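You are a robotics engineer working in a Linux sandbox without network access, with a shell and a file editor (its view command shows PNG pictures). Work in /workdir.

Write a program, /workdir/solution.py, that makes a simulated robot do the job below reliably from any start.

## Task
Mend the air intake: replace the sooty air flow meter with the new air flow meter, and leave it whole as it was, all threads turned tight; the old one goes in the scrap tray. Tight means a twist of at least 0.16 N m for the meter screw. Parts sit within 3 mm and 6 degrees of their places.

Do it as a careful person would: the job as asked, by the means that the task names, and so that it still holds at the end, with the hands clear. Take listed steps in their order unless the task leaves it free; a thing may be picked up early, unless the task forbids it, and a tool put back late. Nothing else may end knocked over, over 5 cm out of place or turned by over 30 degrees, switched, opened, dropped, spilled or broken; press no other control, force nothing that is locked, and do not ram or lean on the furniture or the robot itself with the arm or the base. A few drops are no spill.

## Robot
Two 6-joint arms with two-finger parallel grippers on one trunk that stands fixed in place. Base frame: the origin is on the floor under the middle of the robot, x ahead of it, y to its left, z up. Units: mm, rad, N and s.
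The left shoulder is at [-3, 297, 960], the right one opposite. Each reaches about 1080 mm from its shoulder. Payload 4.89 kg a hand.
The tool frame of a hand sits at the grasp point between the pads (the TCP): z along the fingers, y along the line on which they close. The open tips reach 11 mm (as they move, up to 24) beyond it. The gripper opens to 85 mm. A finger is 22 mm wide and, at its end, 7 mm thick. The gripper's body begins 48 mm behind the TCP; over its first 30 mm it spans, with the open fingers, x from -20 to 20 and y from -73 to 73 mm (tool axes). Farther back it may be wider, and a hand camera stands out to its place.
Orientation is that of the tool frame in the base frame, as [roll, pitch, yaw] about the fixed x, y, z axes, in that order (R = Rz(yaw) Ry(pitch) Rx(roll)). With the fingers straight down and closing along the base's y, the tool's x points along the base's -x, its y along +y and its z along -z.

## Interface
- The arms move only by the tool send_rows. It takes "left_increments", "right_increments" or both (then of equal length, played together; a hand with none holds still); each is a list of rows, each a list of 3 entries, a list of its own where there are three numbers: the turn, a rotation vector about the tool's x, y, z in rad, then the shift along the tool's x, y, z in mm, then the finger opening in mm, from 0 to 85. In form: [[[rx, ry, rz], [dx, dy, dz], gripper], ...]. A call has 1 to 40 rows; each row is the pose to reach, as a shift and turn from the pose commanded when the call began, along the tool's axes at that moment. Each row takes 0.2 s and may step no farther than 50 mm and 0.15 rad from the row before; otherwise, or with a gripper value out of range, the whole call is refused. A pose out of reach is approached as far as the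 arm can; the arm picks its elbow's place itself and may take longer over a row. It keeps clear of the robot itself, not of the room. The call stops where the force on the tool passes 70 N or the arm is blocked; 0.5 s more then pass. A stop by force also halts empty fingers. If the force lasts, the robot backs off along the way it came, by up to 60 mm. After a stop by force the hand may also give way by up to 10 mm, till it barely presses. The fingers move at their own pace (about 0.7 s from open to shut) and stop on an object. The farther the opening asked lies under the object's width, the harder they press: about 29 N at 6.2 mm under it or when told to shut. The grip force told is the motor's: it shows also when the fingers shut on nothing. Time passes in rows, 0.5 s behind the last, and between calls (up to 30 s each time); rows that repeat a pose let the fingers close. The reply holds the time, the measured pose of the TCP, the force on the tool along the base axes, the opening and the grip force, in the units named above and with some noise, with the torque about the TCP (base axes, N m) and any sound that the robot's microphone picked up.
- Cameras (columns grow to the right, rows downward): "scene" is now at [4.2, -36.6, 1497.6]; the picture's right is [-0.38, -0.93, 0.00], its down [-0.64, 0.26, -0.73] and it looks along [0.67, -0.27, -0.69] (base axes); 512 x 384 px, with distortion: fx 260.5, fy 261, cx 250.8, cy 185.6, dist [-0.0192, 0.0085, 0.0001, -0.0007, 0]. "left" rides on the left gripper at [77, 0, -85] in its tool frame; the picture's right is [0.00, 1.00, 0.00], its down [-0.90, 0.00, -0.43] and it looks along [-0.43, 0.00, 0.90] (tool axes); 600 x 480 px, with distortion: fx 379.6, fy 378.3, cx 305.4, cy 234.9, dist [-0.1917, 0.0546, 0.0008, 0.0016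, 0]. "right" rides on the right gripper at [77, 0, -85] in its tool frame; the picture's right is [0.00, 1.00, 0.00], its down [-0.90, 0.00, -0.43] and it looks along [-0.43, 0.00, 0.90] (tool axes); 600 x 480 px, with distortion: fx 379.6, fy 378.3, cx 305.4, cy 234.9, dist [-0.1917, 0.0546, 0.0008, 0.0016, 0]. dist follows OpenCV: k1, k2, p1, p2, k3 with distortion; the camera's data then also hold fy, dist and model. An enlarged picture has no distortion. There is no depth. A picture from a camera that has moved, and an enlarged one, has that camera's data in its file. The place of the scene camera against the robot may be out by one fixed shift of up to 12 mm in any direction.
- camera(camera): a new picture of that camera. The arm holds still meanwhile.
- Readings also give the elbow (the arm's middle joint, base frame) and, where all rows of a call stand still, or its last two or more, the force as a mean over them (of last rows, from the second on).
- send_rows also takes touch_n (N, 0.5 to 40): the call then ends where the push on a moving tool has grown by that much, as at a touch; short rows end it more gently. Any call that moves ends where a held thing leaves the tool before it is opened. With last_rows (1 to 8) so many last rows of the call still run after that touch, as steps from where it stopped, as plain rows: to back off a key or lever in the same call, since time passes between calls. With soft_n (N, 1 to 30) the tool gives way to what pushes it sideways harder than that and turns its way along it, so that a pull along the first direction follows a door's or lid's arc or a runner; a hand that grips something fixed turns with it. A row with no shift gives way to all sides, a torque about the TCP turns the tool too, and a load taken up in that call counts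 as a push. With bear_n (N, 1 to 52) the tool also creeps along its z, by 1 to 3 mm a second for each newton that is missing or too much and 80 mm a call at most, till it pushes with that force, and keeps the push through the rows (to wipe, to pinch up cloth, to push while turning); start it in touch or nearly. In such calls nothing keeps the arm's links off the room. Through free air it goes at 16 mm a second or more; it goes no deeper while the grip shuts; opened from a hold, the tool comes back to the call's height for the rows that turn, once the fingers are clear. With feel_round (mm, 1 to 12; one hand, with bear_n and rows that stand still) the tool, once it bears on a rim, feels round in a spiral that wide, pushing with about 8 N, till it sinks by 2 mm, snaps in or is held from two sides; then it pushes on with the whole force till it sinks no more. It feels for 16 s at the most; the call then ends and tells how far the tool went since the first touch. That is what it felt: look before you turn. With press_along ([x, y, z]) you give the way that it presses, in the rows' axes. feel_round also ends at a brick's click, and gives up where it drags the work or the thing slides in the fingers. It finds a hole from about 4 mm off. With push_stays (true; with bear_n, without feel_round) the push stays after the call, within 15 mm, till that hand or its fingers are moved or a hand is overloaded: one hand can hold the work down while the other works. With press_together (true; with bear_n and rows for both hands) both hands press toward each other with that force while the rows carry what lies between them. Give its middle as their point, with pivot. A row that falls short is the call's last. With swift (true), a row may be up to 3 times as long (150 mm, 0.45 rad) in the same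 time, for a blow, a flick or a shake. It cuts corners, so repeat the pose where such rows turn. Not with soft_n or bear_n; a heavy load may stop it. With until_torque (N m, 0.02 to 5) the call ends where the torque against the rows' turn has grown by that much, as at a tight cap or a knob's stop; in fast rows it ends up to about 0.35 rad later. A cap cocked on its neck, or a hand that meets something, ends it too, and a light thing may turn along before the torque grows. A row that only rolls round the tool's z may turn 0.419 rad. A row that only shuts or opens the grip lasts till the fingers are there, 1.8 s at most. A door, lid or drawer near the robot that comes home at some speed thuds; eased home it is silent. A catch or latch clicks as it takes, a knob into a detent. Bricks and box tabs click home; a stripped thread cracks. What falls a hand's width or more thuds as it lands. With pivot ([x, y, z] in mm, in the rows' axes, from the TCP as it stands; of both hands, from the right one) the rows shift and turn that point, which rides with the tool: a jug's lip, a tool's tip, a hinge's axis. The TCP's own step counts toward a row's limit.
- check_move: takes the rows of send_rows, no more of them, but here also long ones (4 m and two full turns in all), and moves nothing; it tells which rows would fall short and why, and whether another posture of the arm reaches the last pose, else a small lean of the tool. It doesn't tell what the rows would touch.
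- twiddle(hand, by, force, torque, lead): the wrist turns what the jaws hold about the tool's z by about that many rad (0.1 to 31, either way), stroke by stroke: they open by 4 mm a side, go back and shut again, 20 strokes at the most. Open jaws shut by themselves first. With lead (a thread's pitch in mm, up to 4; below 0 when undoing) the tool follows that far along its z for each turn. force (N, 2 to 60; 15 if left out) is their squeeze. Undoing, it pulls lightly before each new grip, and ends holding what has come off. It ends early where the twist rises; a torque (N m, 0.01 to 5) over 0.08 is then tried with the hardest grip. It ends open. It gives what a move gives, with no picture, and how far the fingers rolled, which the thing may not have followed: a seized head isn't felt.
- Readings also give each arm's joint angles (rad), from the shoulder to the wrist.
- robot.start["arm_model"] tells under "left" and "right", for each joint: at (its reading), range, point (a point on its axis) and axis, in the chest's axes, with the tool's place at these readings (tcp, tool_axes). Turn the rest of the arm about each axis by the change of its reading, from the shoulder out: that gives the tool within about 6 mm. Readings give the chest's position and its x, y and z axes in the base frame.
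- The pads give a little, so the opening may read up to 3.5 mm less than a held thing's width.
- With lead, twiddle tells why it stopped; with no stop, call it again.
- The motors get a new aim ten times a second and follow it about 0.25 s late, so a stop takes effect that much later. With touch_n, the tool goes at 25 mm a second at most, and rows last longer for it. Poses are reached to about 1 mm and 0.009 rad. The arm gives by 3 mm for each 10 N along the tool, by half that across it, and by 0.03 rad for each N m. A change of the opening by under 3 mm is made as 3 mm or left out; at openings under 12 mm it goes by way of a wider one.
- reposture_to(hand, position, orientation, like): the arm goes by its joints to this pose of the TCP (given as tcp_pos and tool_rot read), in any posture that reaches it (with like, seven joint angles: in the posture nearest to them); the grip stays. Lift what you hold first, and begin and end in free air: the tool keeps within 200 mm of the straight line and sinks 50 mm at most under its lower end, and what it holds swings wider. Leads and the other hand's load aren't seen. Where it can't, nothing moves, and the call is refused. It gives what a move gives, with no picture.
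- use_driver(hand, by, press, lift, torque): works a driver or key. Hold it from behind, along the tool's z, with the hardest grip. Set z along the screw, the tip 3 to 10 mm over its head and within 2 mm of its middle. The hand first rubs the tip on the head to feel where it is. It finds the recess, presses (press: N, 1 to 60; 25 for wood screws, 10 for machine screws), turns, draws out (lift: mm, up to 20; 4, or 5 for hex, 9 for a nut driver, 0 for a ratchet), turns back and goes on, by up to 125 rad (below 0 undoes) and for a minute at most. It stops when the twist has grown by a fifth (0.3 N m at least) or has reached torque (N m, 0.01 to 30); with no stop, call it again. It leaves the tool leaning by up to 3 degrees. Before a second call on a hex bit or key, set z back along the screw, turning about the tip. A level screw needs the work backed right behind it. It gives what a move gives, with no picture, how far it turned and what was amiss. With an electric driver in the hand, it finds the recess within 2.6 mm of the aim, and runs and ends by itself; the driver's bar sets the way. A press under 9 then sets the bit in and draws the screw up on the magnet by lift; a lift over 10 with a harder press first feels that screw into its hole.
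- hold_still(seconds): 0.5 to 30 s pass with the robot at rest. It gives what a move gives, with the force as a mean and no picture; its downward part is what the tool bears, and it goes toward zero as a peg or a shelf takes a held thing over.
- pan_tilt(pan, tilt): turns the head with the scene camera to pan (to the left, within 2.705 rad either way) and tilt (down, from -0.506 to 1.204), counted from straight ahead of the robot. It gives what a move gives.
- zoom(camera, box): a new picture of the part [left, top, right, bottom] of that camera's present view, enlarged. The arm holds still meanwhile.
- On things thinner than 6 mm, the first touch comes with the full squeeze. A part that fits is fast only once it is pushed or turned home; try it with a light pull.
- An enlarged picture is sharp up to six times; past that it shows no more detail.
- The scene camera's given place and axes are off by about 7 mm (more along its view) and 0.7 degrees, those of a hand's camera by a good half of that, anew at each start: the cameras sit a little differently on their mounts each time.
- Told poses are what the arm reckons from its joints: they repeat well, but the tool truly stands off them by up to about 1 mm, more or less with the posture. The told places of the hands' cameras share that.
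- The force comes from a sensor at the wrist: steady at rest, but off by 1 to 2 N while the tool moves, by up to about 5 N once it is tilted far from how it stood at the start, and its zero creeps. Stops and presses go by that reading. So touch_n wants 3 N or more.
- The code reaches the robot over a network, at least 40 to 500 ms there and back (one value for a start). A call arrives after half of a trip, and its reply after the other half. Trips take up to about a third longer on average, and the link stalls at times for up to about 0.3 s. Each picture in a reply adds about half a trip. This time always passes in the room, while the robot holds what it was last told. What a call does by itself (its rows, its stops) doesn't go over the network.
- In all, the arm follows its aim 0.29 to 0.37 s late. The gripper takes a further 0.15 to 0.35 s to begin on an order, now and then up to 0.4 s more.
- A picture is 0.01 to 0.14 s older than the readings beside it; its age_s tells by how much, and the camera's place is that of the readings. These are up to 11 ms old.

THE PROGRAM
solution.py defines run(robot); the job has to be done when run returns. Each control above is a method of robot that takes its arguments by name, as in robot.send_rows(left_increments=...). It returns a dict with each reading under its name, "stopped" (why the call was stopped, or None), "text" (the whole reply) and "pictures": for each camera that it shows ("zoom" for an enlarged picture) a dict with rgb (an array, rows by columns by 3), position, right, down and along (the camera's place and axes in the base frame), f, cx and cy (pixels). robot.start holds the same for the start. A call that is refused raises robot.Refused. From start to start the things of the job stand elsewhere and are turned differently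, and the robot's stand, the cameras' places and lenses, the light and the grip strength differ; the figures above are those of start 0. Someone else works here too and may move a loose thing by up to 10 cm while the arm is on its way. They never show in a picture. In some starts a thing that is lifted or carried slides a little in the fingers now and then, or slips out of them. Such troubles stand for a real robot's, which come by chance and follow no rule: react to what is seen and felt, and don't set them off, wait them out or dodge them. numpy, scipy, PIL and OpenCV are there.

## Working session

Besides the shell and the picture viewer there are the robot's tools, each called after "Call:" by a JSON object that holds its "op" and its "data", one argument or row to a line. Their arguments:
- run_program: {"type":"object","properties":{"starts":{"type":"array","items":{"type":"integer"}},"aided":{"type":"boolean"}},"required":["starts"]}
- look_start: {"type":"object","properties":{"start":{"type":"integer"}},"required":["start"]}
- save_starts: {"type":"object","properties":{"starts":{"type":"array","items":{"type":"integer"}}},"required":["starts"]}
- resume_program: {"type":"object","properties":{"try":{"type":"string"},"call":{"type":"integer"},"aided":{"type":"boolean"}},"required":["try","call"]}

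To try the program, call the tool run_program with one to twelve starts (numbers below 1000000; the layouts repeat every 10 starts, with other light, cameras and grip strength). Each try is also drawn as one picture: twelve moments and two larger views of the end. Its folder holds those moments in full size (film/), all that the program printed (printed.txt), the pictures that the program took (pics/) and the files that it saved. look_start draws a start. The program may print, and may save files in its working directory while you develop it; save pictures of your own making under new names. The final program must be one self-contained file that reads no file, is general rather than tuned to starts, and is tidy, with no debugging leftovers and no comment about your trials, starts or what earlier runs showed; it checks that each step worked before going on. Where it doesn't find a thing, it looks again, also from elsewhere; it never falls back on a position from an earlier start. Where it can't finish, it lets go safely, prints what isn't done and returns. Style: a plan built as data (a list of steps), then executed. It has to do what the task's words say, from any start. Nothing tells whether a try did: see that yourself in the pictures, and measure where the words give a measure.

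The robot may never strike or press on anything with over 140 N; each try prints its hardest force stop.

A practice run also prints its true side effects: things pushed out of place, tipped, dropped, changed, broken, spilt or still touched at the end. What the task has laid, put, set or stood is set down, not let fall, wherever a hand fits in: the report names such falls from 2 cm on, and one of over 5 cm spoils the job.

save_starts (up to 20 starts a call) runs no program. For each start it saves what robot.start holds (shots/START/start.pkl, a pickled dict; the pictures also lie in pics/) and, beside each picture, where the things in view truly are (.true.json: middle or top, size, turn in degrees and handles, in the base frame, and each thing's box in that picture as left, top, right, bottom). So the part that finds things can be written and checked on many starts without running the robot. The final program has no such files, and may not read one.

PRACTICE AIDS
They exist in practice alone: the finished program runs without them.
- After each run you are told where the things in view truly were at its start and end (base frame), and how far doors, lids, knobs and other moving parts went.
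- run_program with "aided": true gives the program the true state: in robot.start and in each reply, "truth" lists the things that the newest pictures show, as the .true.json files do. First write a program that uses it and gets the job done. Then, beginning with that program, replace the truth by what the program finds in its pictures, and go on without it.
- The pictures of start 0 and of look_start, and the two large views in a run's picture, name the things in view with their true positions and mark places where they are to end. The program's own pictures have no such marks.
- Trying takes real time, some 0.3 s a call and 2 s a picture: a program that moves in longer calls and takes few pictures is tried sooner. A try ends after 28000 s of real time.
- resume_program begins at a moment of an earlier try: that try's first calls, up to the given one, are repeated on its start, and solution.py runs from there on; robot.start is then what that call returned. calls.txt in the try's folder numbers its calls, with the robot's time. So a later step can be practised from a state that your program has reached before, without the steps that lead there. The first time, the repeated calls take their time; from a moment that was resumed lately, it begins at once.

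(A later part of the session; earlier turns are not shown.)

```bash
cd /workdir/dev; cat p35_things.py p40_room.py
```

```text
# ---------------------------------------------------------------- the things of the job

def pipe(radius, x, z):
    return lathe([(radius, x[0]), (radius, x[1])], sides=16)[:, [2, 0, 1]] + [0, 0, z]


# A meter's origin lies on its probe's axis under the flange; y points to the connector.
EARS = np.array([[-25.0, 5.0, 0.0], [24.0, -11.0, 0.0]])
EAR_TOP, PROBE, HEAD_TOP = 6.2, 44.0, 18.0
METER = [block((-13.7, 13.7), (-12.7, 12.7), (0, 17.8), 1.5), block((-11.6, 11.6), (10, 26.8), (4.3, 13.6), 1.4),
         lathe([(8.0, 0), (8.0, 2.1 - PROBE), (5.9, -PROBE)], sides=20),
         slab([(-13, -11.4), (-13, 11.7), (-22, 10.1), (-22, 0.6)], (0, 6.1)),
         slab([(13, -11.2), (13, 11.0), (21, -7.1), (21, -16.1)], (0, 6.1))]
METER += [lathe([(6.5, 0), (6.5, 6.1)], x, y, 16) for x, y, _ in EARS]

# The intake shares the frame of the meter that sits in it.
SEAT = 95.0
INTAKE = [block((-141, 104), (-60, 60), (-SEAT, 6 - SEAT)), pipe(35, (-50, 90), -42), pipe(41, (-132, -48), -42),
          block((68, 76), (-44, 44), (-89, 2))]

# A screw's origin is the middle of its head's top, which stands this high over a meter's flange.
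SCREW_TIGHT, SCREW_FREE = 10.2, 15.0
SCREW_HEAD, SCREW_LENGTH, SCREW_RING, PITCH = 9.0, 15.5, 3.25, 0.8
SCREW = [lathe([(3.8, 0), (4.5, -1), (4.5, -3.7)], sides=12), lathe([(2.5, -3.7), (2.5, -SCREW_LENGTH)], sides=12)]

# The driver's origin is its tip; its flats face y and every 60 degrees from there.
HEXAGON = [15.25 * heading(k * math.pi / 3)[:2] for k in range(6)]
HANDLE = [np.vstack([slab(HEXAGON, (79.5, 119.2)), lathe([(13.4, 75.4), (12.9, 122.5), (9.5, 126.2)], sides=18)]),
          lathe([(11.0, 56), (12.3, 60.6), (10.6, 69)], sides=18)]
DRIVER = HANDLE + [lathe([(0.8, 0), (3, 7), (3, 56)], sides=12)]

# What stands on the bench has its origin on the bench.
STAND_TOP, STAND_HOLE = 50.0, 9.75
STAND = [block((-42, 42), (-70, 70), (0, STAND_TOP))]
STAND_HOLES = np.array([[0.0, -36.0, STAND_TOP], [0.0, 36.0, STAND_TOP]])
RACK_TOP, RACK_DEPTH = 60.0, 55.0
RACK = [block((-45, 45), (-30, 30), (0, RACK_TOP)), block((-45, 45), (-70, -30), (0, 20))]
TRAY_FLOOR = 4.0
TRAY = [block((-68, 68), (-53, 53), (0, TRAY_FLOOR))]
TRAY += [block(x, y, (0, 25)) for s in (-1, 1) for x, y in (((s * 62, s * 69), (-50, 50)), ((-65, 65), (s * 47, s * 54)))]
LEAFLET = [np.array([[x, y, z] for x in (-210, 210) for y, z in ((0, 0), (160, 0), (153, 265))], float)]
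BENCH = [block((-3000, 3000), (-3000, 3000), (-100, 0))]

Kind = collections.namedtuple("Kind", "parts seen feature levels height period")
KINDS = {
    "stand": Kind(STAND, STAND, warmth, np.arange(0.1, 0.6, 0.07), 0.0, math.pi),
    "rack": Kind(RACK, RACK, warmth, np.arange(0.1, 0.6, 0.07), 0.0, 2 * math.pi),
    "tray": Kind(TRAY, [np.vstack(TRAY)], redness, np.arange(0.35, 0.9, 0.13), 0.0, math.pi),
    "leaflet": Kind(LEAFLET, [LEAFLET[0][[0, 2, 3, 5]]], whiteness, np.arange(0.1, 0.9, 0.04), 0.0, 2 * math.pi),
    "intake": Kind(INTAKE, INTAKE, blackness, np.arange(0.2, 1.2, 0.14), SEAT, 2 * math.pi),
    "driver": Kind(DRIVER, HANDLE, greenness, np.arange(0.2, 0.65, 0.1), RACK_TOP - RACK_DEPTH, 0.1),
    "new meter": Kind(METER, METER, blackness, np.arange(0.5, 1.6, 0.2), None, None),
    "old meter": Kind(METER, METER, darkness, np.arange(0.2, 1.0, 0.15), None, None),
}

Grasp = collections.namedtuple("Grasp", "tool width cost")


def grasp_at(tips, along, closing, width, cost=0.0):
    """A grasp in a thing's frame: where the shut finger tips are, and the ways in which the
    fingers point and close."""
    along, closing = unit(along), unit(closing)
    axes = np.column_stack([np.cross(closing, along), closing, along])
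    return Grasp(Pose(np.asarray(tips, float) - finger_reach(width) * along, axes), width, cost)


def meter_grasps():
    """Across the head above the wings, or from the head's back to the connector's end."""
    for side in (-1, 1):
        for angle in np.radians(np.arange(-90, 91, 15)):
            s, c = math.sin(angle), math.cos(angle)
            yield grasp_at([0, -6 * s, 8 + 11 * abs(s)], [0, -s, -c], [side, 0, 0], 28.0, 0.1)
            if angle < 1.4:
                yield grasp_at([-9 * s, 7, 3.8 + 11 * abs(s)], [-s, 0, -c], [0, side, 0], 40.0)


def driver_grasps(leans):
    """On the handle, best on its flats, with the fingers leaning away from the blade's line."""
    for k, lean, depth in itertools.product(range(12), leans, (13.0, 3.0)):
        closing = heading(math.pi / 2 + k * math.pi / 6)
        along = math.sin(lean) * np.cross(closing, UP) - math.cos(lean) * UP
        tips = (102.0 - 8.0 * math.cos(lean) ** 8) * UP + depth * along
        yield grasp_at(tips, along, closing, 30.5 if k % 2 else 27.0, 1.0 * (k % 2) + (13.0 - depth) / 10)


class Load:
    """What a hand holds: its pose in the tool's frame, and the opening at which it is held."""

    def __init__(self, name, parts, in_hand, width):
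        self.name, self.parts, self.in_hand, self.width = name, parts, in_hand, width
        self.points = skin(parts, 7.0)


# ---------------------------------------------------------------- keeping clear of things

def hand_balls(opening):
    """Groups of balls (x, y, z, radius) in the tool's axes that cover fingers, body and camera."""
    half = min(opening, 85.0) / 2
    tip = finger_reach(2 * half)
    fingers = [[(x, s * (half + y), tip - z, 0) for x in (-11, 0, 11) for y in (0, 7.5) for z in (0, 10, 20, 30)]
               + [(0, s * (half + 13), tip - 44, 13), (0, s * (half + 15), tip - 62, 15)] for s in (-1, 1)]
    body = [(0, y, -68, 21) for y in (-half - 10, -20, 0, 20, half + 10)] + [(0, 0, -110, 40), (0, 0, -150, 42)]
    others = [body, [(82, 0, -97, 27), (50, 0, -120, 25)], [(0, 0, -195, 42), (0, 0, -245, 50)]]
    return [np.array(group, float) for group in fingers + others]


def round_balls(balls):
    """A convex part round some balls."""
    ways = np.array([w for w in itertools.product((-1, 0, 1), repeat=3) if any(w)], float)
    ways /= np.linalg.norm(ways, axis=1, keepdims=True)
    return (balls[:, None, :3] + balls[:, None, 3:] * ways).reshape(-1, 3)


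def hand_parts(tool, opening):
    return [tool(round_balls(group)) for group in hand_balls(opening)]


def arm_balls(arm, q):
    """Balls in the room that cover an arm's wrist and forearm."""
    joints = arm.chain.forward(q)[2]
    line = np.vstack([np.linspace(joints[4], joints[3], 3), np.linspace(joints[3], joints[2], 6)[1:]])
    return np.c_[line, np.full(len(line), 52.0)]


class Room:
    """The things whose places are known, and ways for the arms between them."""

    def __init__(self):
        self.things = {}

    def __getitem__(self, name):
        return self.things[name].pose

    def __contains__(self, name):
        return name in self.things

    def put(self, name, pose, parts=None):
        self.things[name] = Solid(parts or KINDS[name].parts, pose)

    def put_arm(self, arm):
        balls = arm_balls(arm, arm.q)
        parts = hand_parts(arm.tool, arm.width) + [round_balls(balls[:3]), round_balls(balls[2:])]
        self.put(arm.side + " arm", Pose(np.zeros(3)), parts)

    def remove(self, name):
        self.things.pop(name, None)

    def others(self, *names):
        return [solid for name, solid in self.things.items() if name not in names]

    def gap(self, balls, skip=()):
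        return min([(solid.distance(balls[:, :3]) - balls[:, 3]).min() for solid in self.others(*skip)] + [200.0])

    def hand_gap(self, tool, opening, skip=()):
        balls = np.vstack(hand_balls(opening))
        return self.gap(np.c_[tool(balls[:, :3]), balls[:, 3]], skip)

    def clearance(self, arm, tool, opening=None, skip=(), q=None, loaded=True):
        """The least gap that an arm and its load keep at a pose; -inf if it is out of reach."""
        gap = self.hand_gap(tool, max(arm.opening, arm.width) if opening is None else opening, skip)
        if loaded and arm.load:
            points = (tool @ arm.load.in_hand)(arm.load.points)
            gap = min(gap, self.gap(np.c_[points, np.zeros(len(points))], skip))
        if gap < -5.0:
            return gap
        q = arm.chain.posture(tool) if q is None else q
        return -math.inf if q is None else min(gap, self.gap(arm_balls(arm, q), skip))

    def passes(self, arm, goals, least):
        """Whether an arm gets through some poses on straight lines, keeping that clear."""
        start, q = arm.aim, arm.q
        for goal in goals:
            along, angle = arm.chain.line(start, q, goal)
            n = max(1, math.ceil(max(np.linalg.norm(goal.p - start.p) / 18.0, angle / 0.15)))
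            for k in range(1, n + 1):
                q = arm.chain.solve(along(k / n), q)
                if not arm.chain.allows(q, 0.01) or self.clearance(arm, along(k / n), q=q) < least:
                    return False
            start = goal
        return True

    def ways(self, arm, goal):
        """Ways to a pose, the simplest first: straight, over the top, or by way of the arm's front."""
        def raised(tool, height):
            tool = Pose(at_height(tool.p, max(height, tool.p[2])), tool.R)
            for _ in range(10):
                if arm.chain.posture(tool) is not None:
                    break
                tool = tool.moved(15.0 * unit(flat(arm.base - tool.p)))
            return tool

        yield [goal]
        level = self["bench"].p[2] if "bench" in self else arm.aim.p[2] - 200.0
        for upright in (False, True):
            for height in level + np.array([150.0, 200.0, 260.0, 320.0]):
                way = [raised(arm.aim, height), raised(goal, height), goal]
                if upright:
                    middle = flat(way[0].p + way[1].p) / 2 - arm.base
                    near = arm.base + min(np.linalg.norm(middle), 680.0) * unit(middle)
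                    way.insert(1, Pose(at_height(near, height), facing(yaw_of(middle))))
                yield way

    def travel(self, arm, goal, opening=None):
        """Take an arm to a pose through free air."""
        if opening is not None and abs(opening - arm.opening) > 0.5:
            arm.opening = float(opening)
        ends = min(self.clearance(arm, arm.aim, q=arm.q), self.clearance(arm, goal))
        if ends == -math.inf:
            raise Trouble(f"the {arm.side} arm cannot reach {np.round(goal.p)}")
        for least in (18.0, 8.0):
            for way in self.ways(arm, goal):
                if self.passes(arm, way, min(least, ends - 1.0)):
                    return arm.go(*way, step=32.0 if arm.load else 45.0)
        raise Trouble(f"there is no clear way for the {arm.side} arm to {np.round(goal.p)}")

    def stances(self, arm, target, distance, pitch, count, upright=False, skip=()):
        """Tool poses from which the hand's camera sees a point from ways as unlike as may be,
        about pitch away from straight down."""
        outward, options = yaw_of(target - arm.base), []
        for swing, more, farther in itertools.product(np.radians(np.arange(-150, 151, 30)), (0.0, 0.25, 0.5), (0.0, 50.0)):
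            ray = math.sin(pitch + more) * heading(outward + swing) - math.cos(pitch + more) * UP
            axes = facing(outward + swing, more if upright else pitch + more - math.radians(14))
            camera = target - (distance + farther) * ray
            if not any(solid.hides(camera, target[None])[0] for solid in self.others(*skip)):
                cost = (1.5 if upright else 0.7) * more + farther / 400 + 0.01 * abs(swing)
                options.append((Pose(camera - axes @ CAMERA_AT, axes), ray, cost, swing))
        chosen = []
        while options and len(chosen) < count:
            def worth(option):
                if chosen:
                    return min(np.linalg.norm(option[1] - c[1]) for c in chosen) - 1.5 * option[2]
                return -option[2] - 0.05 * abs(abs(option[3]) - (count > 1) * math.pi / 2)

            option = options.pop(max(range(len(options)), key=lambda k: worth(options[k])))
            if self.clearance(arm, option[0]) > 18.0:
                chosen.append(option)
        chosen.sort(key=lambda option: option[3])
        if chosen and np.trace(arm.aim.R.T @ chosen[-1][0].R) > np.trace(arm.aim.R.T @ chosen[0][0].R):
            chosen.reverse()
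        return [option[0] for option in chosen]
```

```bash
cd /workdir/dev; cat p50_sight.py
```

```text
# ---------------------------------------------------------------- finding things

def find_screw(view, guess, reach):
    """The middle of the bright ring on a screw's head, on the level of the guess, or None."""
    image = np.exp(brightness(view) - 5.0)
    grid, scores = round_scores(view, image, guess, reach, (2.9, 3.65), (4.8, 6.0))
    best = np.unravel_index(scores.argmax(), scores.shape)
    if scores[best] < 0.15:
        return None
    centre, radius, share = trace_circle(view, image, grid[best], SCREW_RING, 0.7, ridge=True)
    return centre if share > 0.6 and abs(radius - SCREW_RING) < 0.25 else None


class Sight:
    """Finds things with the head's and the right hand's cameras and notes them in the room."""

    def __init__(self, robot, room, arm):
        self.robot, self.room, self.arm = robot, room, arm
        self.head, self.eye = Eye(robot, "scene"), Eye(robot, "right", arm)
        self.gaze = np.array(robot.start["head pan, tilt"], float)
        self.glance = (0.0, 0.0)
        self.overview = None

    @property
    def level(self):
        return self.room["bench"].p[2]

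    def park(self, arm):
        """Take an arm out of the way, before its shoulder."""
        shoulder = arm.chain.points[1]
        shift = [330.0, -130.0, 100.0] if arm.side == "left" else [400.0, -120.0, 120.0]
        self.room.travel(arm, Pose(at_height(arm.base, shoulder[2]) + shift, facing(yaw_of(shift))))

    def overviews(self):
        """Pictures of the bench from the head, which looks about for as long as more are wanted."""
        self.park(self.arm)
        for glance in ((0.0, 0.0), (0.5, 0.1), (-0.4, 0.1), (0.0, -0.25)):
            if glance != self.glance:
                self.glance = glance
                self.robot.pan_tilt(pan=float(self.gaze[0] + glance[0]), tilt=float(min(self.gaze[1] + glance[1], 1.2)))
            wide = self.head.picture()
            yield self.head.look(wide.p + 1000.0 * wide.R[:, 2], 520.0)

    def look_round(self, target, half, distance, pitch, count, upright=False, skip=()):
        """Enlarged pictures of a place from several sides."""
        views = []
        for tool in self.room.stances(self.arm, target, distance, math.radians(pitch), count, upright, skip):
            self.room.travel(self.arm, tool)
            views.append(self.eye.look(target, half))
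        if len(views) < min(count, 2):
            raise Trouble(f"the hand's camera gets no view of {np.round(target)}")
        return views

    def ignored(self, view, name):
        """Where in a view other dark things and the hand's own fingers are."""
        dark = [solid for other, solid in self.room.things.items()
                if other != name and other in ("intake", "new meter", "old meter", "driver", "left arm")]
        parts = view.hand + ([] if name == "driver" else [part for solid in dark for part in solid.parts])
        size = 2 * round(1.5 * view.focal[0] / 250.0) + 1
        return cv2.dilate(paint(view, parts), np.ones((size, size), np.uint8))

    def blocks(self, name):
        """What a thing can neither enter nor be seen through."""
        names = ("bench", "stand", "rack", "tray", "left arm") if name != "driver" else ("bench", "intake", "left arm")
        return [self.room.things[other] for other in names if other in self.room and other != name]

    # ---- things that stand on the bench

    def spot(self, view, name, near=None, within=900.0, sized=False):
        """A rough pose of a standing thing from one picture, or None."""
        kind, shade = KINDS[name], brightness(view)

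        def fits(pose):
            if np.linalg.norm(flat(pose.p - (self.arm.base if near is None else near))) > within:
                return False
            if name != "stand":
                return name != "rack" or np.linalg.norm(pose.p - self.room["stand"].p) > 60.0
            wood, holes = (view.sample(shade, pose(points)[None]) for points in (STAND_HOLES * [1, 0, 1], STAND_HOLES))
            return (wood - holes).max() > 0.4

        level = None if sized else self.level + kind.height
        return spot(view, kind.feature(view), kind.levels, kind.seen, level, kind.period, fits,
                    convex=name not in ("intake", "rack"), least=0.7 if name in ("stand", "leaflet") else 0.55)

    def map_bench(self, view):
        """Note all that a picture from the head shows."""
        for name in ("intake", "leaflet", "tray", "driver", "rack"):
            near = self.room["driver"].p if name == "rack" and "driver" in self.room else self.room["stand"].p
            pose = self.spot(view, name, near, 60.0 if name == "rack" else 900.0)
            if pose:
                self.room.put(name, pose)

    def survey(self):
        """Find the meter stand, whose size tells the bench's height, and the things round it."""
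        for view in self.overviews():
            stand = self.spot(view, "stand", within=1200.0, sized=True)
            if stand:
                stand = fit_outline([view], warmth, STAND, stand, [0, 0, 0.1, 40, 40, 40], [6, 4, 3], 0.03)[0]
                self.room.put("bench", Pose(stand.p), BENCH)
                self.room.put("stand", stand)
                self.overview = view
                return self.map_bench(view)
        raise Trouble("the meter stand is not to be seen")

    def calibrate(self):
        """Learn how the hand's camera sits on its mount, and the bench's height, from the stand's holes."""
        target = self.room["stand"]([0, 0, STAND_TOP])
        for tool in self.room.stances(self.arm, target, 330.0, math.radians(20), 2):
            self.room.travel(self.arm, tool)
            view = self.eye.picture()
            stand = self.spot(view, "stand", target, 250.0, sized=True)
            if stand:
                break
        else:
            self.survey()
            raise Trouble("the meter stand is not where it was")
        stand = fit_outline([view], warmth, STAND, stand, [0, 0, 0.1, 20, 20, 20], [4, 3, 2], 0.03)[0]
        self.room.put("bench", Pose(stand.p), BENCH)
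        self.room.put("stand", stand)
        marks, sightings = stand(STAND_HOLES), []
        for distance, pitch, count in ((225.0, 42, 2), (185.0, 14, 4)):
            for view in self.look_round(marks.mean(axis=0), 68.0, distance, pitch, count, upright=pitch < 20):
                holes = [find_hole(view, mark, STAND_HOLE, 18.0) for mark in marks]
                sightings += [(view, k, view.project(hole)) for k, hole in enumerate(holes) if hole is not None]
        if len(sightings) < 6:
            raise Trouble("the stand's holes are not to be seen")
        mount, marks, misses = fit_mount(sightings, marks, np.linalg.norm(STAND_HOLES[1] - STAND_HOLES[0]))
        if misses.max() > 0.8:
            raise Trouble("the views of the stand do not agree")
        self.eye.mount = mount
        stand = Pose(marks.mean(axis=0) - STAND_TOP * UP, rz(yaw_of(marks[1] - marks[0]) - math.pi / 2))
        self.room.put("bench", Pose(stand.p), BENCH)
        self.room.put("stand", stand)
        seen = self.spot(self.overview, "stand", stand.p, 40.0)
        if seen:
            self.head.mount[3:] += self.overview.told_R.T @ (stand.p - seen.p)
            self.overview.remount(self.head.mount)
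        self.map_bench(self.overview)

    def rough_places(self, name):
        """Where a standing thing may be: where it last was, then where the head sees it."""
        if name in self.room:
            yield self.room[name]
        for view in self.overviews():
            pose = self.spot(view, name, self.room["stand"].p)
            if pose:
                self.room.put(name, pose)
                yield pose

    def find_standing(self, name):
        """Find the stand, the rack or the tray from close by."""
        kind = KINDS[name]
        top = np.vstack(kind.parts)[:, 2].max()
        for rough in self.rough_places(name):
            for tool in self.room.stances(self.arm, rough([0, 0, top]), 270.0, math.radians(20), 2, skip=(name,)):
                self.room.travel(self.arm, tool)
                view = self.eye.look(rough([0, 0, top / 2]), 135.0)
                pose = self.spot(view, name, rough.p, 200.0)
                if not pose:
                    view = self.eye.picture()
                    pose = self.spot(view, name, rough.p, 200.0)
                if pose:
                    pose, share = fit_outline([view], kind.feature, kind.seen, pose, [0, 0, 0.1, 5, 5, 0], [4, 2, 1.5], 0.03,
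                                              ignored=[self.ignored(view, name)])
                    if share > 0.3:
                        self.room.put(name, pose)
                        return pose
        raise Trouble(f"the {name} is not to be seen")

    def find_holes(self, guesses, radius, reach, skip=()):
        """The middles of some level holes from two views; None for those that are not seen."""
        guesses = np.array(guesses)
        middle = guesses.mean(axis=0)
        half = np.linalg.norm(guesses - middle, axis=1).max() + 1.5 * radius + reach
        views = self.look_round(middle, half, 185.0, 14, 2, upright=True, skip=skip)
        seen = [[hole for hole in (find_hole(view, guess, radius, reach) for view in views) if hole is not None]
                for guess in guesses]
        return [np.mean(holes, axis=0) if len(holes) == 2 else None for holes in seen]

    # ---- screws and the seat

    def see_screws(self, meter, reach=3.0):
        """The heads of the screws in a meter's ears (None for an empty ear), and the views used."""
        views = self.look_round(meter([0, -3, 12]), 39.0 + reach, 175.0, 12, 2, upright=True, skip=("new meter", "old meter"))
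        heads = []
        for ear in EARS:
            found = [(view, find_screw(view, meter(ear + 12.5 * UP), reach)) for view in views]
            rays = [(view, view.project(point)) for view, point in found if point is not None]
            head, miss = meet(rays) if len(rays) == 2 else (None, math.inf)
            heads.append(head if miss < 0.8 else None)
        return heads, views

    def find_seat(self):
        """The pose of the old meter in the intake, from its two screws and its brown connector."""
        for rough in self.rough_places("intake"):
            self.room.put("old meter", rough)
            heads, views = self.see_screws(rough, 20.0)
            if any(head is None for head in heads):
                continue
            if abs(np.linalg.norm(heads[1] - heads[0]) - np.linalg.norm(EARS[1] - EARS[0])) > 1.2:
                continue
            seats = []
            for a, b in (heads, heads[::-1]):
                axes = rz(yaw_of(b - a) - yaw_of(EARS[1] - EARS[0]))
                seat = Pose(at_height((a + b) / 2 - axes @ EARS.mean(axis=0), self.level + SEAT), axes)
                connector = seat(level_grid([0, 21, 13.6], 4.0, 1.0))
                seats.append((sum(view.sample(warmth(view), connector).mean() for view in views), seat))
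            seat = max(seats, key=lambda s: s[0])[1]
            self.room.put("intake", seat)
            self.room.put("old meter", seat)
            return seat
        raise Trouble("the old meter's screws are not to be seen")

    # ---- things that may lie any way

    def fit(self, views, name, pose, stiff=(0.3, 0.3, 0.3, 8, 8, 8), reaches=(5, 4, 3, 2, 1.5, 1), axes=np.eye(3)):
        feature, least = (greenness, 0.05) if name == "driver" else (darkness, 0.08)
        return fit_outline(views, feature, KINDS[name].seen, pose, stiff, reaches, least, self.blocks(name),
                           [self.ignored(view, name) for view in views], axes)

    def variants(self, name, pose):
        """A pose and those that look much like it."""
        if name == "driver":
            ends = (Pose(np.zeros(3)), Pose([0, 0, 188.0], turn([math.pi, 0, 0])))
            return [pose @ end @ Pose(np.zeros(3), rz(a)) for end in ends for a in np.radians([0, 20, 40])]
        return [pose @ Pose(np.zeros(3), rz(a)) for a in np.radians([0, 180])]

    def blobs_like(self, view, name):
        """Places at which a view shows a patch of about the colour and size of a thing."""
        kind, places = KINDS[name], []
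        image = kind.feature(view)
        known = self.ignored(view, name) | paint(view, self.room.things["leaflet"].parts if "leaflet" in self.room else [])
        for contour in blobs(np.where(known > 0, np.median(image), image), kind.levels, 12, image.size / 6):
            place = view.on_level(contour[:, 0].mean(axis=0), self.level + 25.0)
            area = cv2.contourArea(contour) / view.scale(place) ** 2
            if 420.0 < area < 3600.0 and np.linalg.norm(flat(place - self.room["stand"].p)) < 700.0 \
                    and np.linalg.norm(flat(place - self.arm.base)) < 1150.0:
                places.append((abs(math.log(area / 1500.0)) + np.linalg.norm(place - self.room["stand"].p) / 250.0, place))
        return [place for _, place in sorted(places, key=lambda p: p[0])]

    def loose_places(self, name):
        """Where a loose thing may be: where it last was, then wherever a camera sees its like."""
        middle = np.vstack(KINDS[name].seen).mean(axis=0)
        last = self.room[name](middle) if name in self.room else None
        if last is not None:
            yield last
        for centre in ([] if last is None else [at_height(last, self.level)]) + [self.room["stand"].p]:
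            for tool in self.room.stances(self.arm, centre + 60.0 * UP, 330.0, math.radians(12), 2, skip=(name,)):
                self.room.travel(self.arm, tool)
                yield from self.blobs_like(self.eye.picture(), name)[:2]
        for view in self.overviews():
            yield from self.blobs_like(view, name)[:3]

    def find_loose(self, name):
        """Find a meter or the driver, however it lies."""
        kind, tried = KINDS[name], []
        middle = np.vstack(kind.seen).mean(axis=0)
        for place in self.loose_places(name):
            if sum(np.linalg.norm(place - other) < 25.0 for other in tried) > 1:
                continue
            tried.append(place)
            try:
                views = self.look_round(place, 68.0, 235.0, 50 if name == "driver" else 27, 3, skip=(name, "bench"))
            except Trouble:
                continue
            guesses = search_poses(views, kind.feature, kind.seen, place, self.blocks(name),
                                   [self.ignored(view, name) for view in views])
            fits = [self.fit(views, name, pose) for guess in guesses[:1 if name == "driver" else 3]
                    for pose in self.variants(name, guess)]
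            pose, share = max(fits + [(None, 0.0)], key=lambda fit: fit[1])
            if share > 0.5 and np.linalg.norm(pose(middle) - place) < 45.0:
                if name == "driver" and name in self.room:
                    turned = yaw_of(pose.R.T @ self.room[name].R[:, 0])
                    pose = pose @ Pose(np.zeros(3), rz(turned - wrap(turned, math.pi / 3)))
                self.room.put(name, pose)
                return pose
        raise Trouble(f"the {name} is not to be found")

    def still_there(self, name):
        """Whether a picture from where the hand is shows the thing at its noted pose."""
        pose = self.room[name]
        middle = np.vstack(KINDS[name].seen).mean(axis=0)
        view = self.eye.look(pose(middle), 50.0)
        seen, share = self.fit([view], name, pose, (0.02, 0.02, 0.02, 2, 2, 0.5), (3, 2, 1))
        return share > 0.35 and np.linalg.norm(seen(middle) - pose(middle)) < 2.5
```

```bash
cd /workdir/dev; cat p60_job.py p90_plan.py xdev.py build.py lib.py
```

```text
# ---------------------------------------------------------------- the job

def lean_of(tool):
    return math.acos(min(1.0, -tool.R[2, 2]))


class Job:
    """The steps of the job. Each looks at how things stand, so it can be begun again after a trouble."""

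    def __init__(self, robot):
        self.room = Room()
        self.left, self.right = Arm(robot, "left"), Arm(robot, "right")
        self.sight = Sight(robot, self.room, self.right)

    # ---- taking and letting go

    def fits_hand(self, tool, opening, name, least=2.0):
        """The least gap on the way in along the fingers, and out upwards; None if it is too small."""
        poses = [tool, tool.backed(20.0), tool.backed(55.0), tool.moved(25.0 * UP), tool.moved(65.0 * UP)]
        gap = self.room.hand_gap(tool, opening - 12.0, (name,))
        for pose in poses:
            if gap > least:
                gap = min(gap, self.room.clearance(self.right, pose, opening, (name,), loaded=False))
        return gap if gap > least else None

    def pick_options(self, name, grasps, steepest=1.0):
        """The grasps that the right hand can take on a thing as it lies, with their costs, best first."""
        options = []
        for grasp in grasps:
            tool = self.room[name] @ grasp.tool
            gap = self.fits_hand(tool, grasp.width + 14.0, name) if lean_of(tool) < steepest else None
            if gap is not None:
                options.append((grasp.cost + lean_of(tool) ** 2 + 1.5 / gap, grasp))
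        return sorted(options, key=lambda option: option[0])

    def best_place(self, name, in_hand, width, targets, steepest=1.3):
        """Of some poses for a held thing, the one that the hand reaches best, with its cost."""
        best = (math.inf, None)
        tools = [(target, target @ in_hand.inverse()) for target in targets]
        for cost, target, tool in sorted(((lean_of(tool) ** 2 + self.awkward(tool), target, tool) for target, tool in tools
                                          if lean_of(tool) < steepest), key=lambda t: t[0]):
            if cost + 0.15 > best[0]:
                break
            gap = self.fits_hand(tool, width + 14.0, name)
            if gap is not None and cost + 1.5 / gap < best[0]:
                best = (cost + 1.5 / gap, target)
        return best

    def awkward(self, tool):
        """A small cost for fingers that do not lean outwards, and for a far reach."""
        wrist = flat(tool.backed(240.0).p - self.right.base)
        return max(0.0, np.linalg.norm(wrist) - 600.0) / 2000.0 + 0.02 * (tool.R[:, 0] @ unit(wrist))

    def take(self, name, grasp, check=True):
        """Close the right hand on a thing."""
        arm, tool = self.right, self.room[name] @ grasp.tool
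        self.room.travel(arm, tool.backed(55.0), grasp.width + 14.0)
        if check and not self.sight.still_there(name):
            raise Trouble(f"the {name} is no longer where it was")
        if arm.feel(tool, 6.0, 5.0) > 2.0:
            raise Trouble(f"the fingers met something on the way to the {name}")
        miss = (tool.inverse() @ arm.tool).p
        width = arm.grip(0.0)
        if not grasp.width - 4.0 < width < grasp.width + 4.0:
            arm.grip(grasp.width + 14.0)
            raise Trouble(f"the fingers closed to {width} mm, not on the {name}")
        arm.load = Load(name, KINDS[name].parts, grasp.tool.inverse().moved(-miss * [1, 0, 1]), width)
        self.room.remove(name)

    def lift(self, height, force=15.0):
        if self.right.feel(self.right.aim.moved(height * UP), force, 5.0) > 3.0:
            raise Trouble(f"the {self.right.load.name} does not come free")

    def tool_for(self, pose):
        """The tool pose that brings the right hand's load to a pose."""
        return pose @ self.right.load.in_hand.inverse()

    def let_go(self, back=55.0):
        arm = self.right
        load, arm.load = arm.load, None
        self.room.put(load.name, arm.tool @ load.in_hand, load.parts)
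        arm.grip(load.width + 14.0)
        arm.go(arm.aim.backed(back), step=12.0)

    def free_spots(self, radius, near):
        """Bare places on the bench, the nearest to a point first."""
        view, level = self.sight.overview, self.sight.level
        places = level_grid(at_height(self.room["stand"].p, level), 450.0, 25.0).reshape(-1, 3)
        rings = places[:, None] + np.array([r * heading(a) for r in (radius / 2, radius) for a in np.arange(12) * math.pi / 6])
        tint, bare = view.sample(warmth(view), rings), np.ones(len(places), bool)
        for solid in self.room.others("bench", "left arm"):
            bare &= solid.distance(places + 10.0 * UP) > radius
        close = bare & (np.linalg.norm(places - self.room["stand"].p, axis=1) < 260.0)
        bare &= view.shows(rings).all(axis=1) & (np.abs(tint - np.median(tint[close])).max(axis=1) < 0.09)
        return sorted(places[bare], key=lambda place: np.linalg.norm(flat(place - near)))

    def recover(self):
        """After a trouble: get the right hand out of any narrow place."""
        arm = self.right
        if not arm.load and arm.opening < arm.width - 1.0:
            arm.grip(min(85.0, arm.width + 14.0))
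        if self.room.clearance(arm, arm.tool, q=arm.q) < 15.0:
            arm.feel(arm.aim.moved(50.0 * UP) if arm.load else arm.aim.backed(45.0), 20.0, 5.0)

    # ---- the first look

    def survey(self):
        self.sight.park(self.left)
        self.sight.survey()
        self.room.put_arm(self.left)

    def calibrate(self):
        self.sight.calibrate()

    def find_seat(self):
        self.sight.find_seat()

    # ---- the new meter

    def stand_places(self):
        holes = self.room["stand"](STAND_HOLES)
        return [Pose(hole, rz(yaw)) for hole in holes for yaw in np.radians(np.arange(0, 360, 15))]

    def in_stand(self, meter):
        return meter.tilt < 0.08 and np.linalg.norm(self.room["stand"](STAND_HOLES) - meter.p, axis=1).min() < 3.5

    def choose_meter_grasp(self):
        """The grasp on the new meter that serves best to stand it in a hole, or else to move it."""
        options, best = self.pick_options("new meter", meter_grasps()), (math.inf, None)
        if not options:
            raise Trouble("the hand cannot get at the new meter")
        for cost, grasp in options:
            if cost < best[0]:
                more, place = self.best_place("new meter", grasp.tool.inverse(), grasp.width, self.stand_places())
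                if cost + more < best[0]:
                    best = (cost + more, grasp)
        return best[1] or options[0][1]

    def stand_new_meter(self):
        """Stand the new meter upright in a hole of the meter stand."""
        arm = self.right
        for _ in range(4):
            if not arm.load:
                lying = self.sight.find_loose("new meter")
                if self.in_stand(lying):
                    return
                self.take("new meter", self.choose_meter_grasp())
                self.lift(65.0)
                self.lay = lying
            self.sight.find_standing("stand")
            place = self.best_place("new meter", arm.load.in_hand, arm.load.width, self.stand_places())[1]
            if place is None:
                self.lay_handier(self.lay)
                continue
            self.room.travel(arm, self.tool_for(place.moved((PROBE + 14.0) * UP)))
            if arm.feel(self.tool_for(place.moved(-1.0 * UP)), 5.0, 3.0) > 5.0:
                raise Trouble("the new meter does not go into the stand's hole")
            self.let_go()
        raise Trouble("the new meter does not stand in the stand")

    def lay_handier(self, lying):
        """Lay the held meter down as it lay, but in the open and with its head towards the robot."""
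        arm = self.right
        for spot in self.free_spots(85.0, self.room["stand"].p + 200.0 * unit(arm.base - flat(self.room["stand"].p)))[:12]:
            best = yaw_of(arm.base - spot) - yaw_of(lying.R[:, 2])
            for swing in np.radians([0, 30, -30, 60, -60, 90, -90]):
                place = Pose(at_height(spot, lying.p[2]), rz(best + swing) @ lying.R)
                place = place.moved((self.sight.level - place(arm.load.points)[:, 2].min()) * UP)
                if self.fits_hand(self.tool_for(place), arm.load.width + 14.0, arm.load.name):
                    self.room.travel(arm, self.tool_for(place.moved(25.0 * UP)))
                    arm.feel(self.tool_for(place.moved(-2.0 * UP)), 4.0, 2.0)
                    return self.let_go()
        raise Trouble("there is no room to lay the meter down")


PLAN = [
    ("look over the bench", Job.survey),
    ("calibrate the hand's camera", Job.calibrate),
    ("find the old meter in the intake", Job.find_seat),
    ("stand the new meter in the meter stand", Job.stand_new_meter),
]


def carry_out(job, title, step, *arguments):
    """Do one step, again after a trouble; returns whether it worked."""
    for _ in range(4):
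        try:
            step(job, *arguments)
            return True
        except Trouble as trouble:
            print(f"{title}: {trouble}")
            if isinstance(trouble, Slipped):
                job.room.put(trouble.name, trouble.pose)
            job.recover()
    return False


def run(robot):
    job = Job(robot)
    for number, (title, *step) in enumerate(PLAN):
        if not carry_out(job, title, *step):
            print("Not done: " + "; ".join(entry[0] for entry in PLAN[number:]) + ".")
            return
    print("Done.")


# ======== dev hooks ========
import pickle, time, sys, os, traceback
np.set_printoptions(suppress=True, precision=2, linewidth=170)
Pose.__repr__ = lambda s: f"P({s.p} y{math.degrees(s.yaw):.1f} t{math.degrees(s.tilt):.1f})"
DEV = dict(calls=0, clock=0.0, truth={}, depth=0)
def say(*a): print(f"[{DEV['calls']:4d} {DEV['clock']:6.1f}]" + "  " * DEV['depth'], *a)
def brief(x):
    if isinstance(x, (View, Arm, Job)): return type(x).__name__[0]
    if isinstance(x, Grasp): return f"G(w{x.width} z{x.tool.R[:,2]} y{x.tool.R[:,1]})"
    if isinstance(x, (list, tuple)): return "[" + ", ".join(brief(y) for y in x[:4]) + (f"..{len(x)}" if len(x) > 4 else "") + "]"
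    if isinstance(x, (float, np.floating)): return f"{x:.2f}"
    return str(x).replace("\n", "")
class Spy:
    def __init__(s, robot): s.r = robot; s.start = robot.start; s.Refused = robot.Refused; s.note(robot.start)
    def note(s, r):
        DEV['clock'] = r.get('clock', DEV['clock']); DEV['reply'] = r
        tr = r.get('truth') or []
        for n in {t['name'] for t in tr}: DEV['truth'][n] = [t for t in tr if t['name'] == n]
    def __getattr__(s, name):
        if name.startswith('__'): raise AttributeError(name)
        f = getattr(s.r, name)
        def g(**k):
            DEV['calls'] += 1
            r = f(**k); s.note(r)
            if r.get('stopped'): say('   stop:', str(r['stopped'])[:160])
            for key in r:
                if 'sound' in key and r[key]: say('   sound:', r[key])
            return r
        return g
def trace(owner, name, after=None, args=True):
    f = getattr(owner, name) if isinstance(owner, type) else globals()[name]
    def g(*a, **k):
        DEV['depth'] += 1; t0 = time.process_time()
        try: r = f(*a, **k)
        except Trouble as e:
            DEV['depth'] -= 1; say(name, 'RAISED', e); raise
        DEV['depth'] -= 1
        say(name, brief([x for x in a if not isinstance(x, (Job, Sight, Room, Arm))]) if args else '', '->', brief(r), after(*a) if after else '', f'cpu {time.process_time()-t0:.1f}' if time.process_time() - t0 > 1 else '')
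        return r
    if isinstance(owner, type): setattr(owner, name, g)
    else: globals()[name] = g
def armstate(a): return f"{a.side[0]} p={a.tool.p} f={a.force} m={a.moment} w={a.width} q5={a.q[5]:.2f}"
def tr(name): return [(t.get('centre'), t.get('yaw'), t.get('tilt')) for t in DEV['truth'].get(name, [])]
for n in ('find_standing', 'find_holes', 'see_screws', 'find_seat', 'find_loose', 'still_there', 'inspect_load'):
    if hasattr(Sight, n): trace(Sight, n)
trace(Sight, 'calibrate', lambda s: f"mount {np.degrees(s.eye.mount[:3])} {s.eye.mount[3:]} " + str({k: v.pose for k, v in s.room.things.items()}))
trace(Sight, 'survey', lambda s: str({k: v.pose for k, v in s.room.things.items()}))
trace(Arm, 'feel', lambda a, *x: armstate(a)); trace(Arm, 'grip', lambda a, *x: armstate(a))
for n in ('choose_meter_grasp', 'take', 'let_go', 'lay_handier', 'recover'): trace(Job, n)
_fit = Sight.fit
def fit_(s, views, name, *a, **k):
    r = _fit(s, views, name, *a, **k); DEV.setdefault('shares', []).append(round(float(r[1]), 2)); return r
Sight.fit = fit_
for n in ('find_loose', 'still_there'):
    def mk(f):
        def g(*a, **k):
            DEV['shares'] = []
            try: return f(*a, **k)
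            finally: say('     shares', DEV['shares'])
        return g
    setattr(Sight, n, mk(getattr(Sight, n)))
def freeze(job):
    def enc(o):
        if isinstance(o, Spy): return ('SPY',)
        if isinstance(o, (Grasp, Kind)): return ('NT', type(o).__name__, [enc(x) for x in o])
        if type(o).__name__ in globals() and isinstance(globals()[type(o).__name__], type) and hasattr(o, '__dict__'):
            if id(o) in seen: return ('REF', id(o))
            seen.add(id(o)); return ('OBJ', type(o).__name__, id(o), {k: enc(v) for k, v in o.__dict__.items() if k != 'logs'})
        if isinstance(o, dict): return ('D', {k: enc(v) for k, v in o.items()})
        if isinstance(o, list): return ('L', [enc(v) for v in o])
        if isinstance(o, tuple): return ('T', [enc(v) for v in o])
        return ('V', o)
    seen = set(); return enc(job)
def thaw(e, spy):
    refs = {}
    def dec(e):
        if e[0] == 'SPY': return spy
        if e[0] == 'NT': return globals()[e[1]](*[dec(x) for x in e[2]])
        if e[0] == 'REF': return refs[e[1]]
        if e[0] == 'OBJ':
            o = refs[e[2]] = object.__new__(globals()[e[1]])
            for k, v in e[3].items(): o.__dict__[k] = dec(v)
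            return o
        if e[0] == 'D': return {k: dec(v) for k, v in e[1].items()}
        if e[0] == 'L': return [dec(v) for v in e[1]]
        if e[0] == 'T': return tuple(dec(v) for v in e[1])
        return e[1]
    return dec(e)
def run(robot):
    spy = Spy(robot); first = 0
    if RESUME:
        import base64, zlib
        first, DEV['calls'], e = pickle.loads(zlib.decompress(base64.b64decode(RESUME))); job = thaw(e, spy)
    else: job = Job(spy)
    for number, (title, *step) in enumerate(PLAN):
        if number < first: continue
        pickle.dump((number, DEV['calls'], freeze(job)), open(f'state{number}.pkl', 'wb'))
        if number == STOP: break
        say(f'==== {number} {title}')
        if not carry_out(job, title, *step):
            say('FAILED', title); break
    else:
        pickle.dump((len(PLAN), DEV['calls'], freeze(job)), open(f'state{len(PLAN)}.pkl', 'wb'))
    if 'extra' in globals(): extra(job)
    say('end')
"""build.py final | dev [stop=N] [from=runs/xxx:N] [extra=file]"""
import sys, glob, base64, zlib, pickle
src=''.join(open(f).read() for f in sorted(glob.glob('/workdir/dev/p[0-9][0-9]_*.py')))
if sys.argv[1]=='dev':
    o=dict(a.split('=') for a in sys.argv[2:]); res=None
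    if 'from' in o:
        d,n=o['from'].split(':'); b=open(f'/workdir/runs/{d}/state{n}.pkl','rb').read(); res=base64.b64encode(zlib.compress(b)).decode(); print('resume', d, 'at call',pickle.loads(b)[1])
    src+=open('/workdir/dev/xdev.py').read()+f"\nSTOP = {o.get('stop',99)}\n"+(open('/workdir/dev/'+o['extra']).read() if 'extra' in o else '')+f"\nRESUME = {res!r}\n"
compile(src,'solution.py','exec'); open('/workdir/solution.py','w').write(src); print(len(src.splitlines()),'lines')
import glob
exec(''.join(open('/workdir/dev/'+f).read() for f in sorted(x.split('/')[-1] for x in glob.glob('/workdir/dev/p[0-9][0-9]_*.py'))))
import pickle, json, time
np.set_printoptions(suppress=True, precision=3, linewidth=160)
def loadpic(path):
    from PIL import Image
    d=json.load(open(path.replace('.png','.json'))); d['rgb']=np.array(Image.open(path).convert('RGB')); return d
def sheet(ims, cols, w=400, out='/workdir/pics/m.png'):
    ims=[cv2.cvtColor(m,cv2.COLOR_GRAY2RGB) if m.ndim==2 else m for m in ims]
    ims=[cv2.resize(m,(w,int(m.shape[0]*w/m.shape[1])),interpolation=cv2.INTER_AREA if m.shape[1]>w else cv2.INTER_CUBIC) for m in ims]
    h=max(m.shape[0] for m in ims); W=np.zeros((h*((len(ims)+cols-1)//cols),w*min(cols,len(ims)),3),np.uint8)
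    for i,m in enumerate(ims): W[(i//cols)*h:(i//cols)*h+m.shape[0],(i%cols)*w:(i%cols+1)*w]=m
    cv2.imwrite(out,W[...,::-1])
def draw(im, view, pts, col=(255,255,0), r=0):
    for q in view.project(np.asarray(pts).reshape(-1,3)):
        if np.all(np.abs(q)<5000): cv2.circle(im,(int(q[0]*8),int(q[1]*8)),max(6,r*8),col,-1 if r==0 else 1,cv2.LINE_AA,3)
def ring(c,r,n=60):
    a=np.linspace(0,2*np.pi,n); return np.asarray(c)+r*np.stack([np.cos(a),np.sin(a),0*a],-1)
def data(s): return pickle.load(open(f'/workdir/runs/014_start{s}/data.pkl','rb'))
def wire(im, view, parts, pose, col=(255,255,0)):
    for part in parts:
        h=cv2.convexHull(np.round(np.clip(view.project(pose(part)),-4000,4000)*8).astype(np.int32)); cv2.polylines(im,[h],True,col,1,cv2.LINE_AA,3)
```

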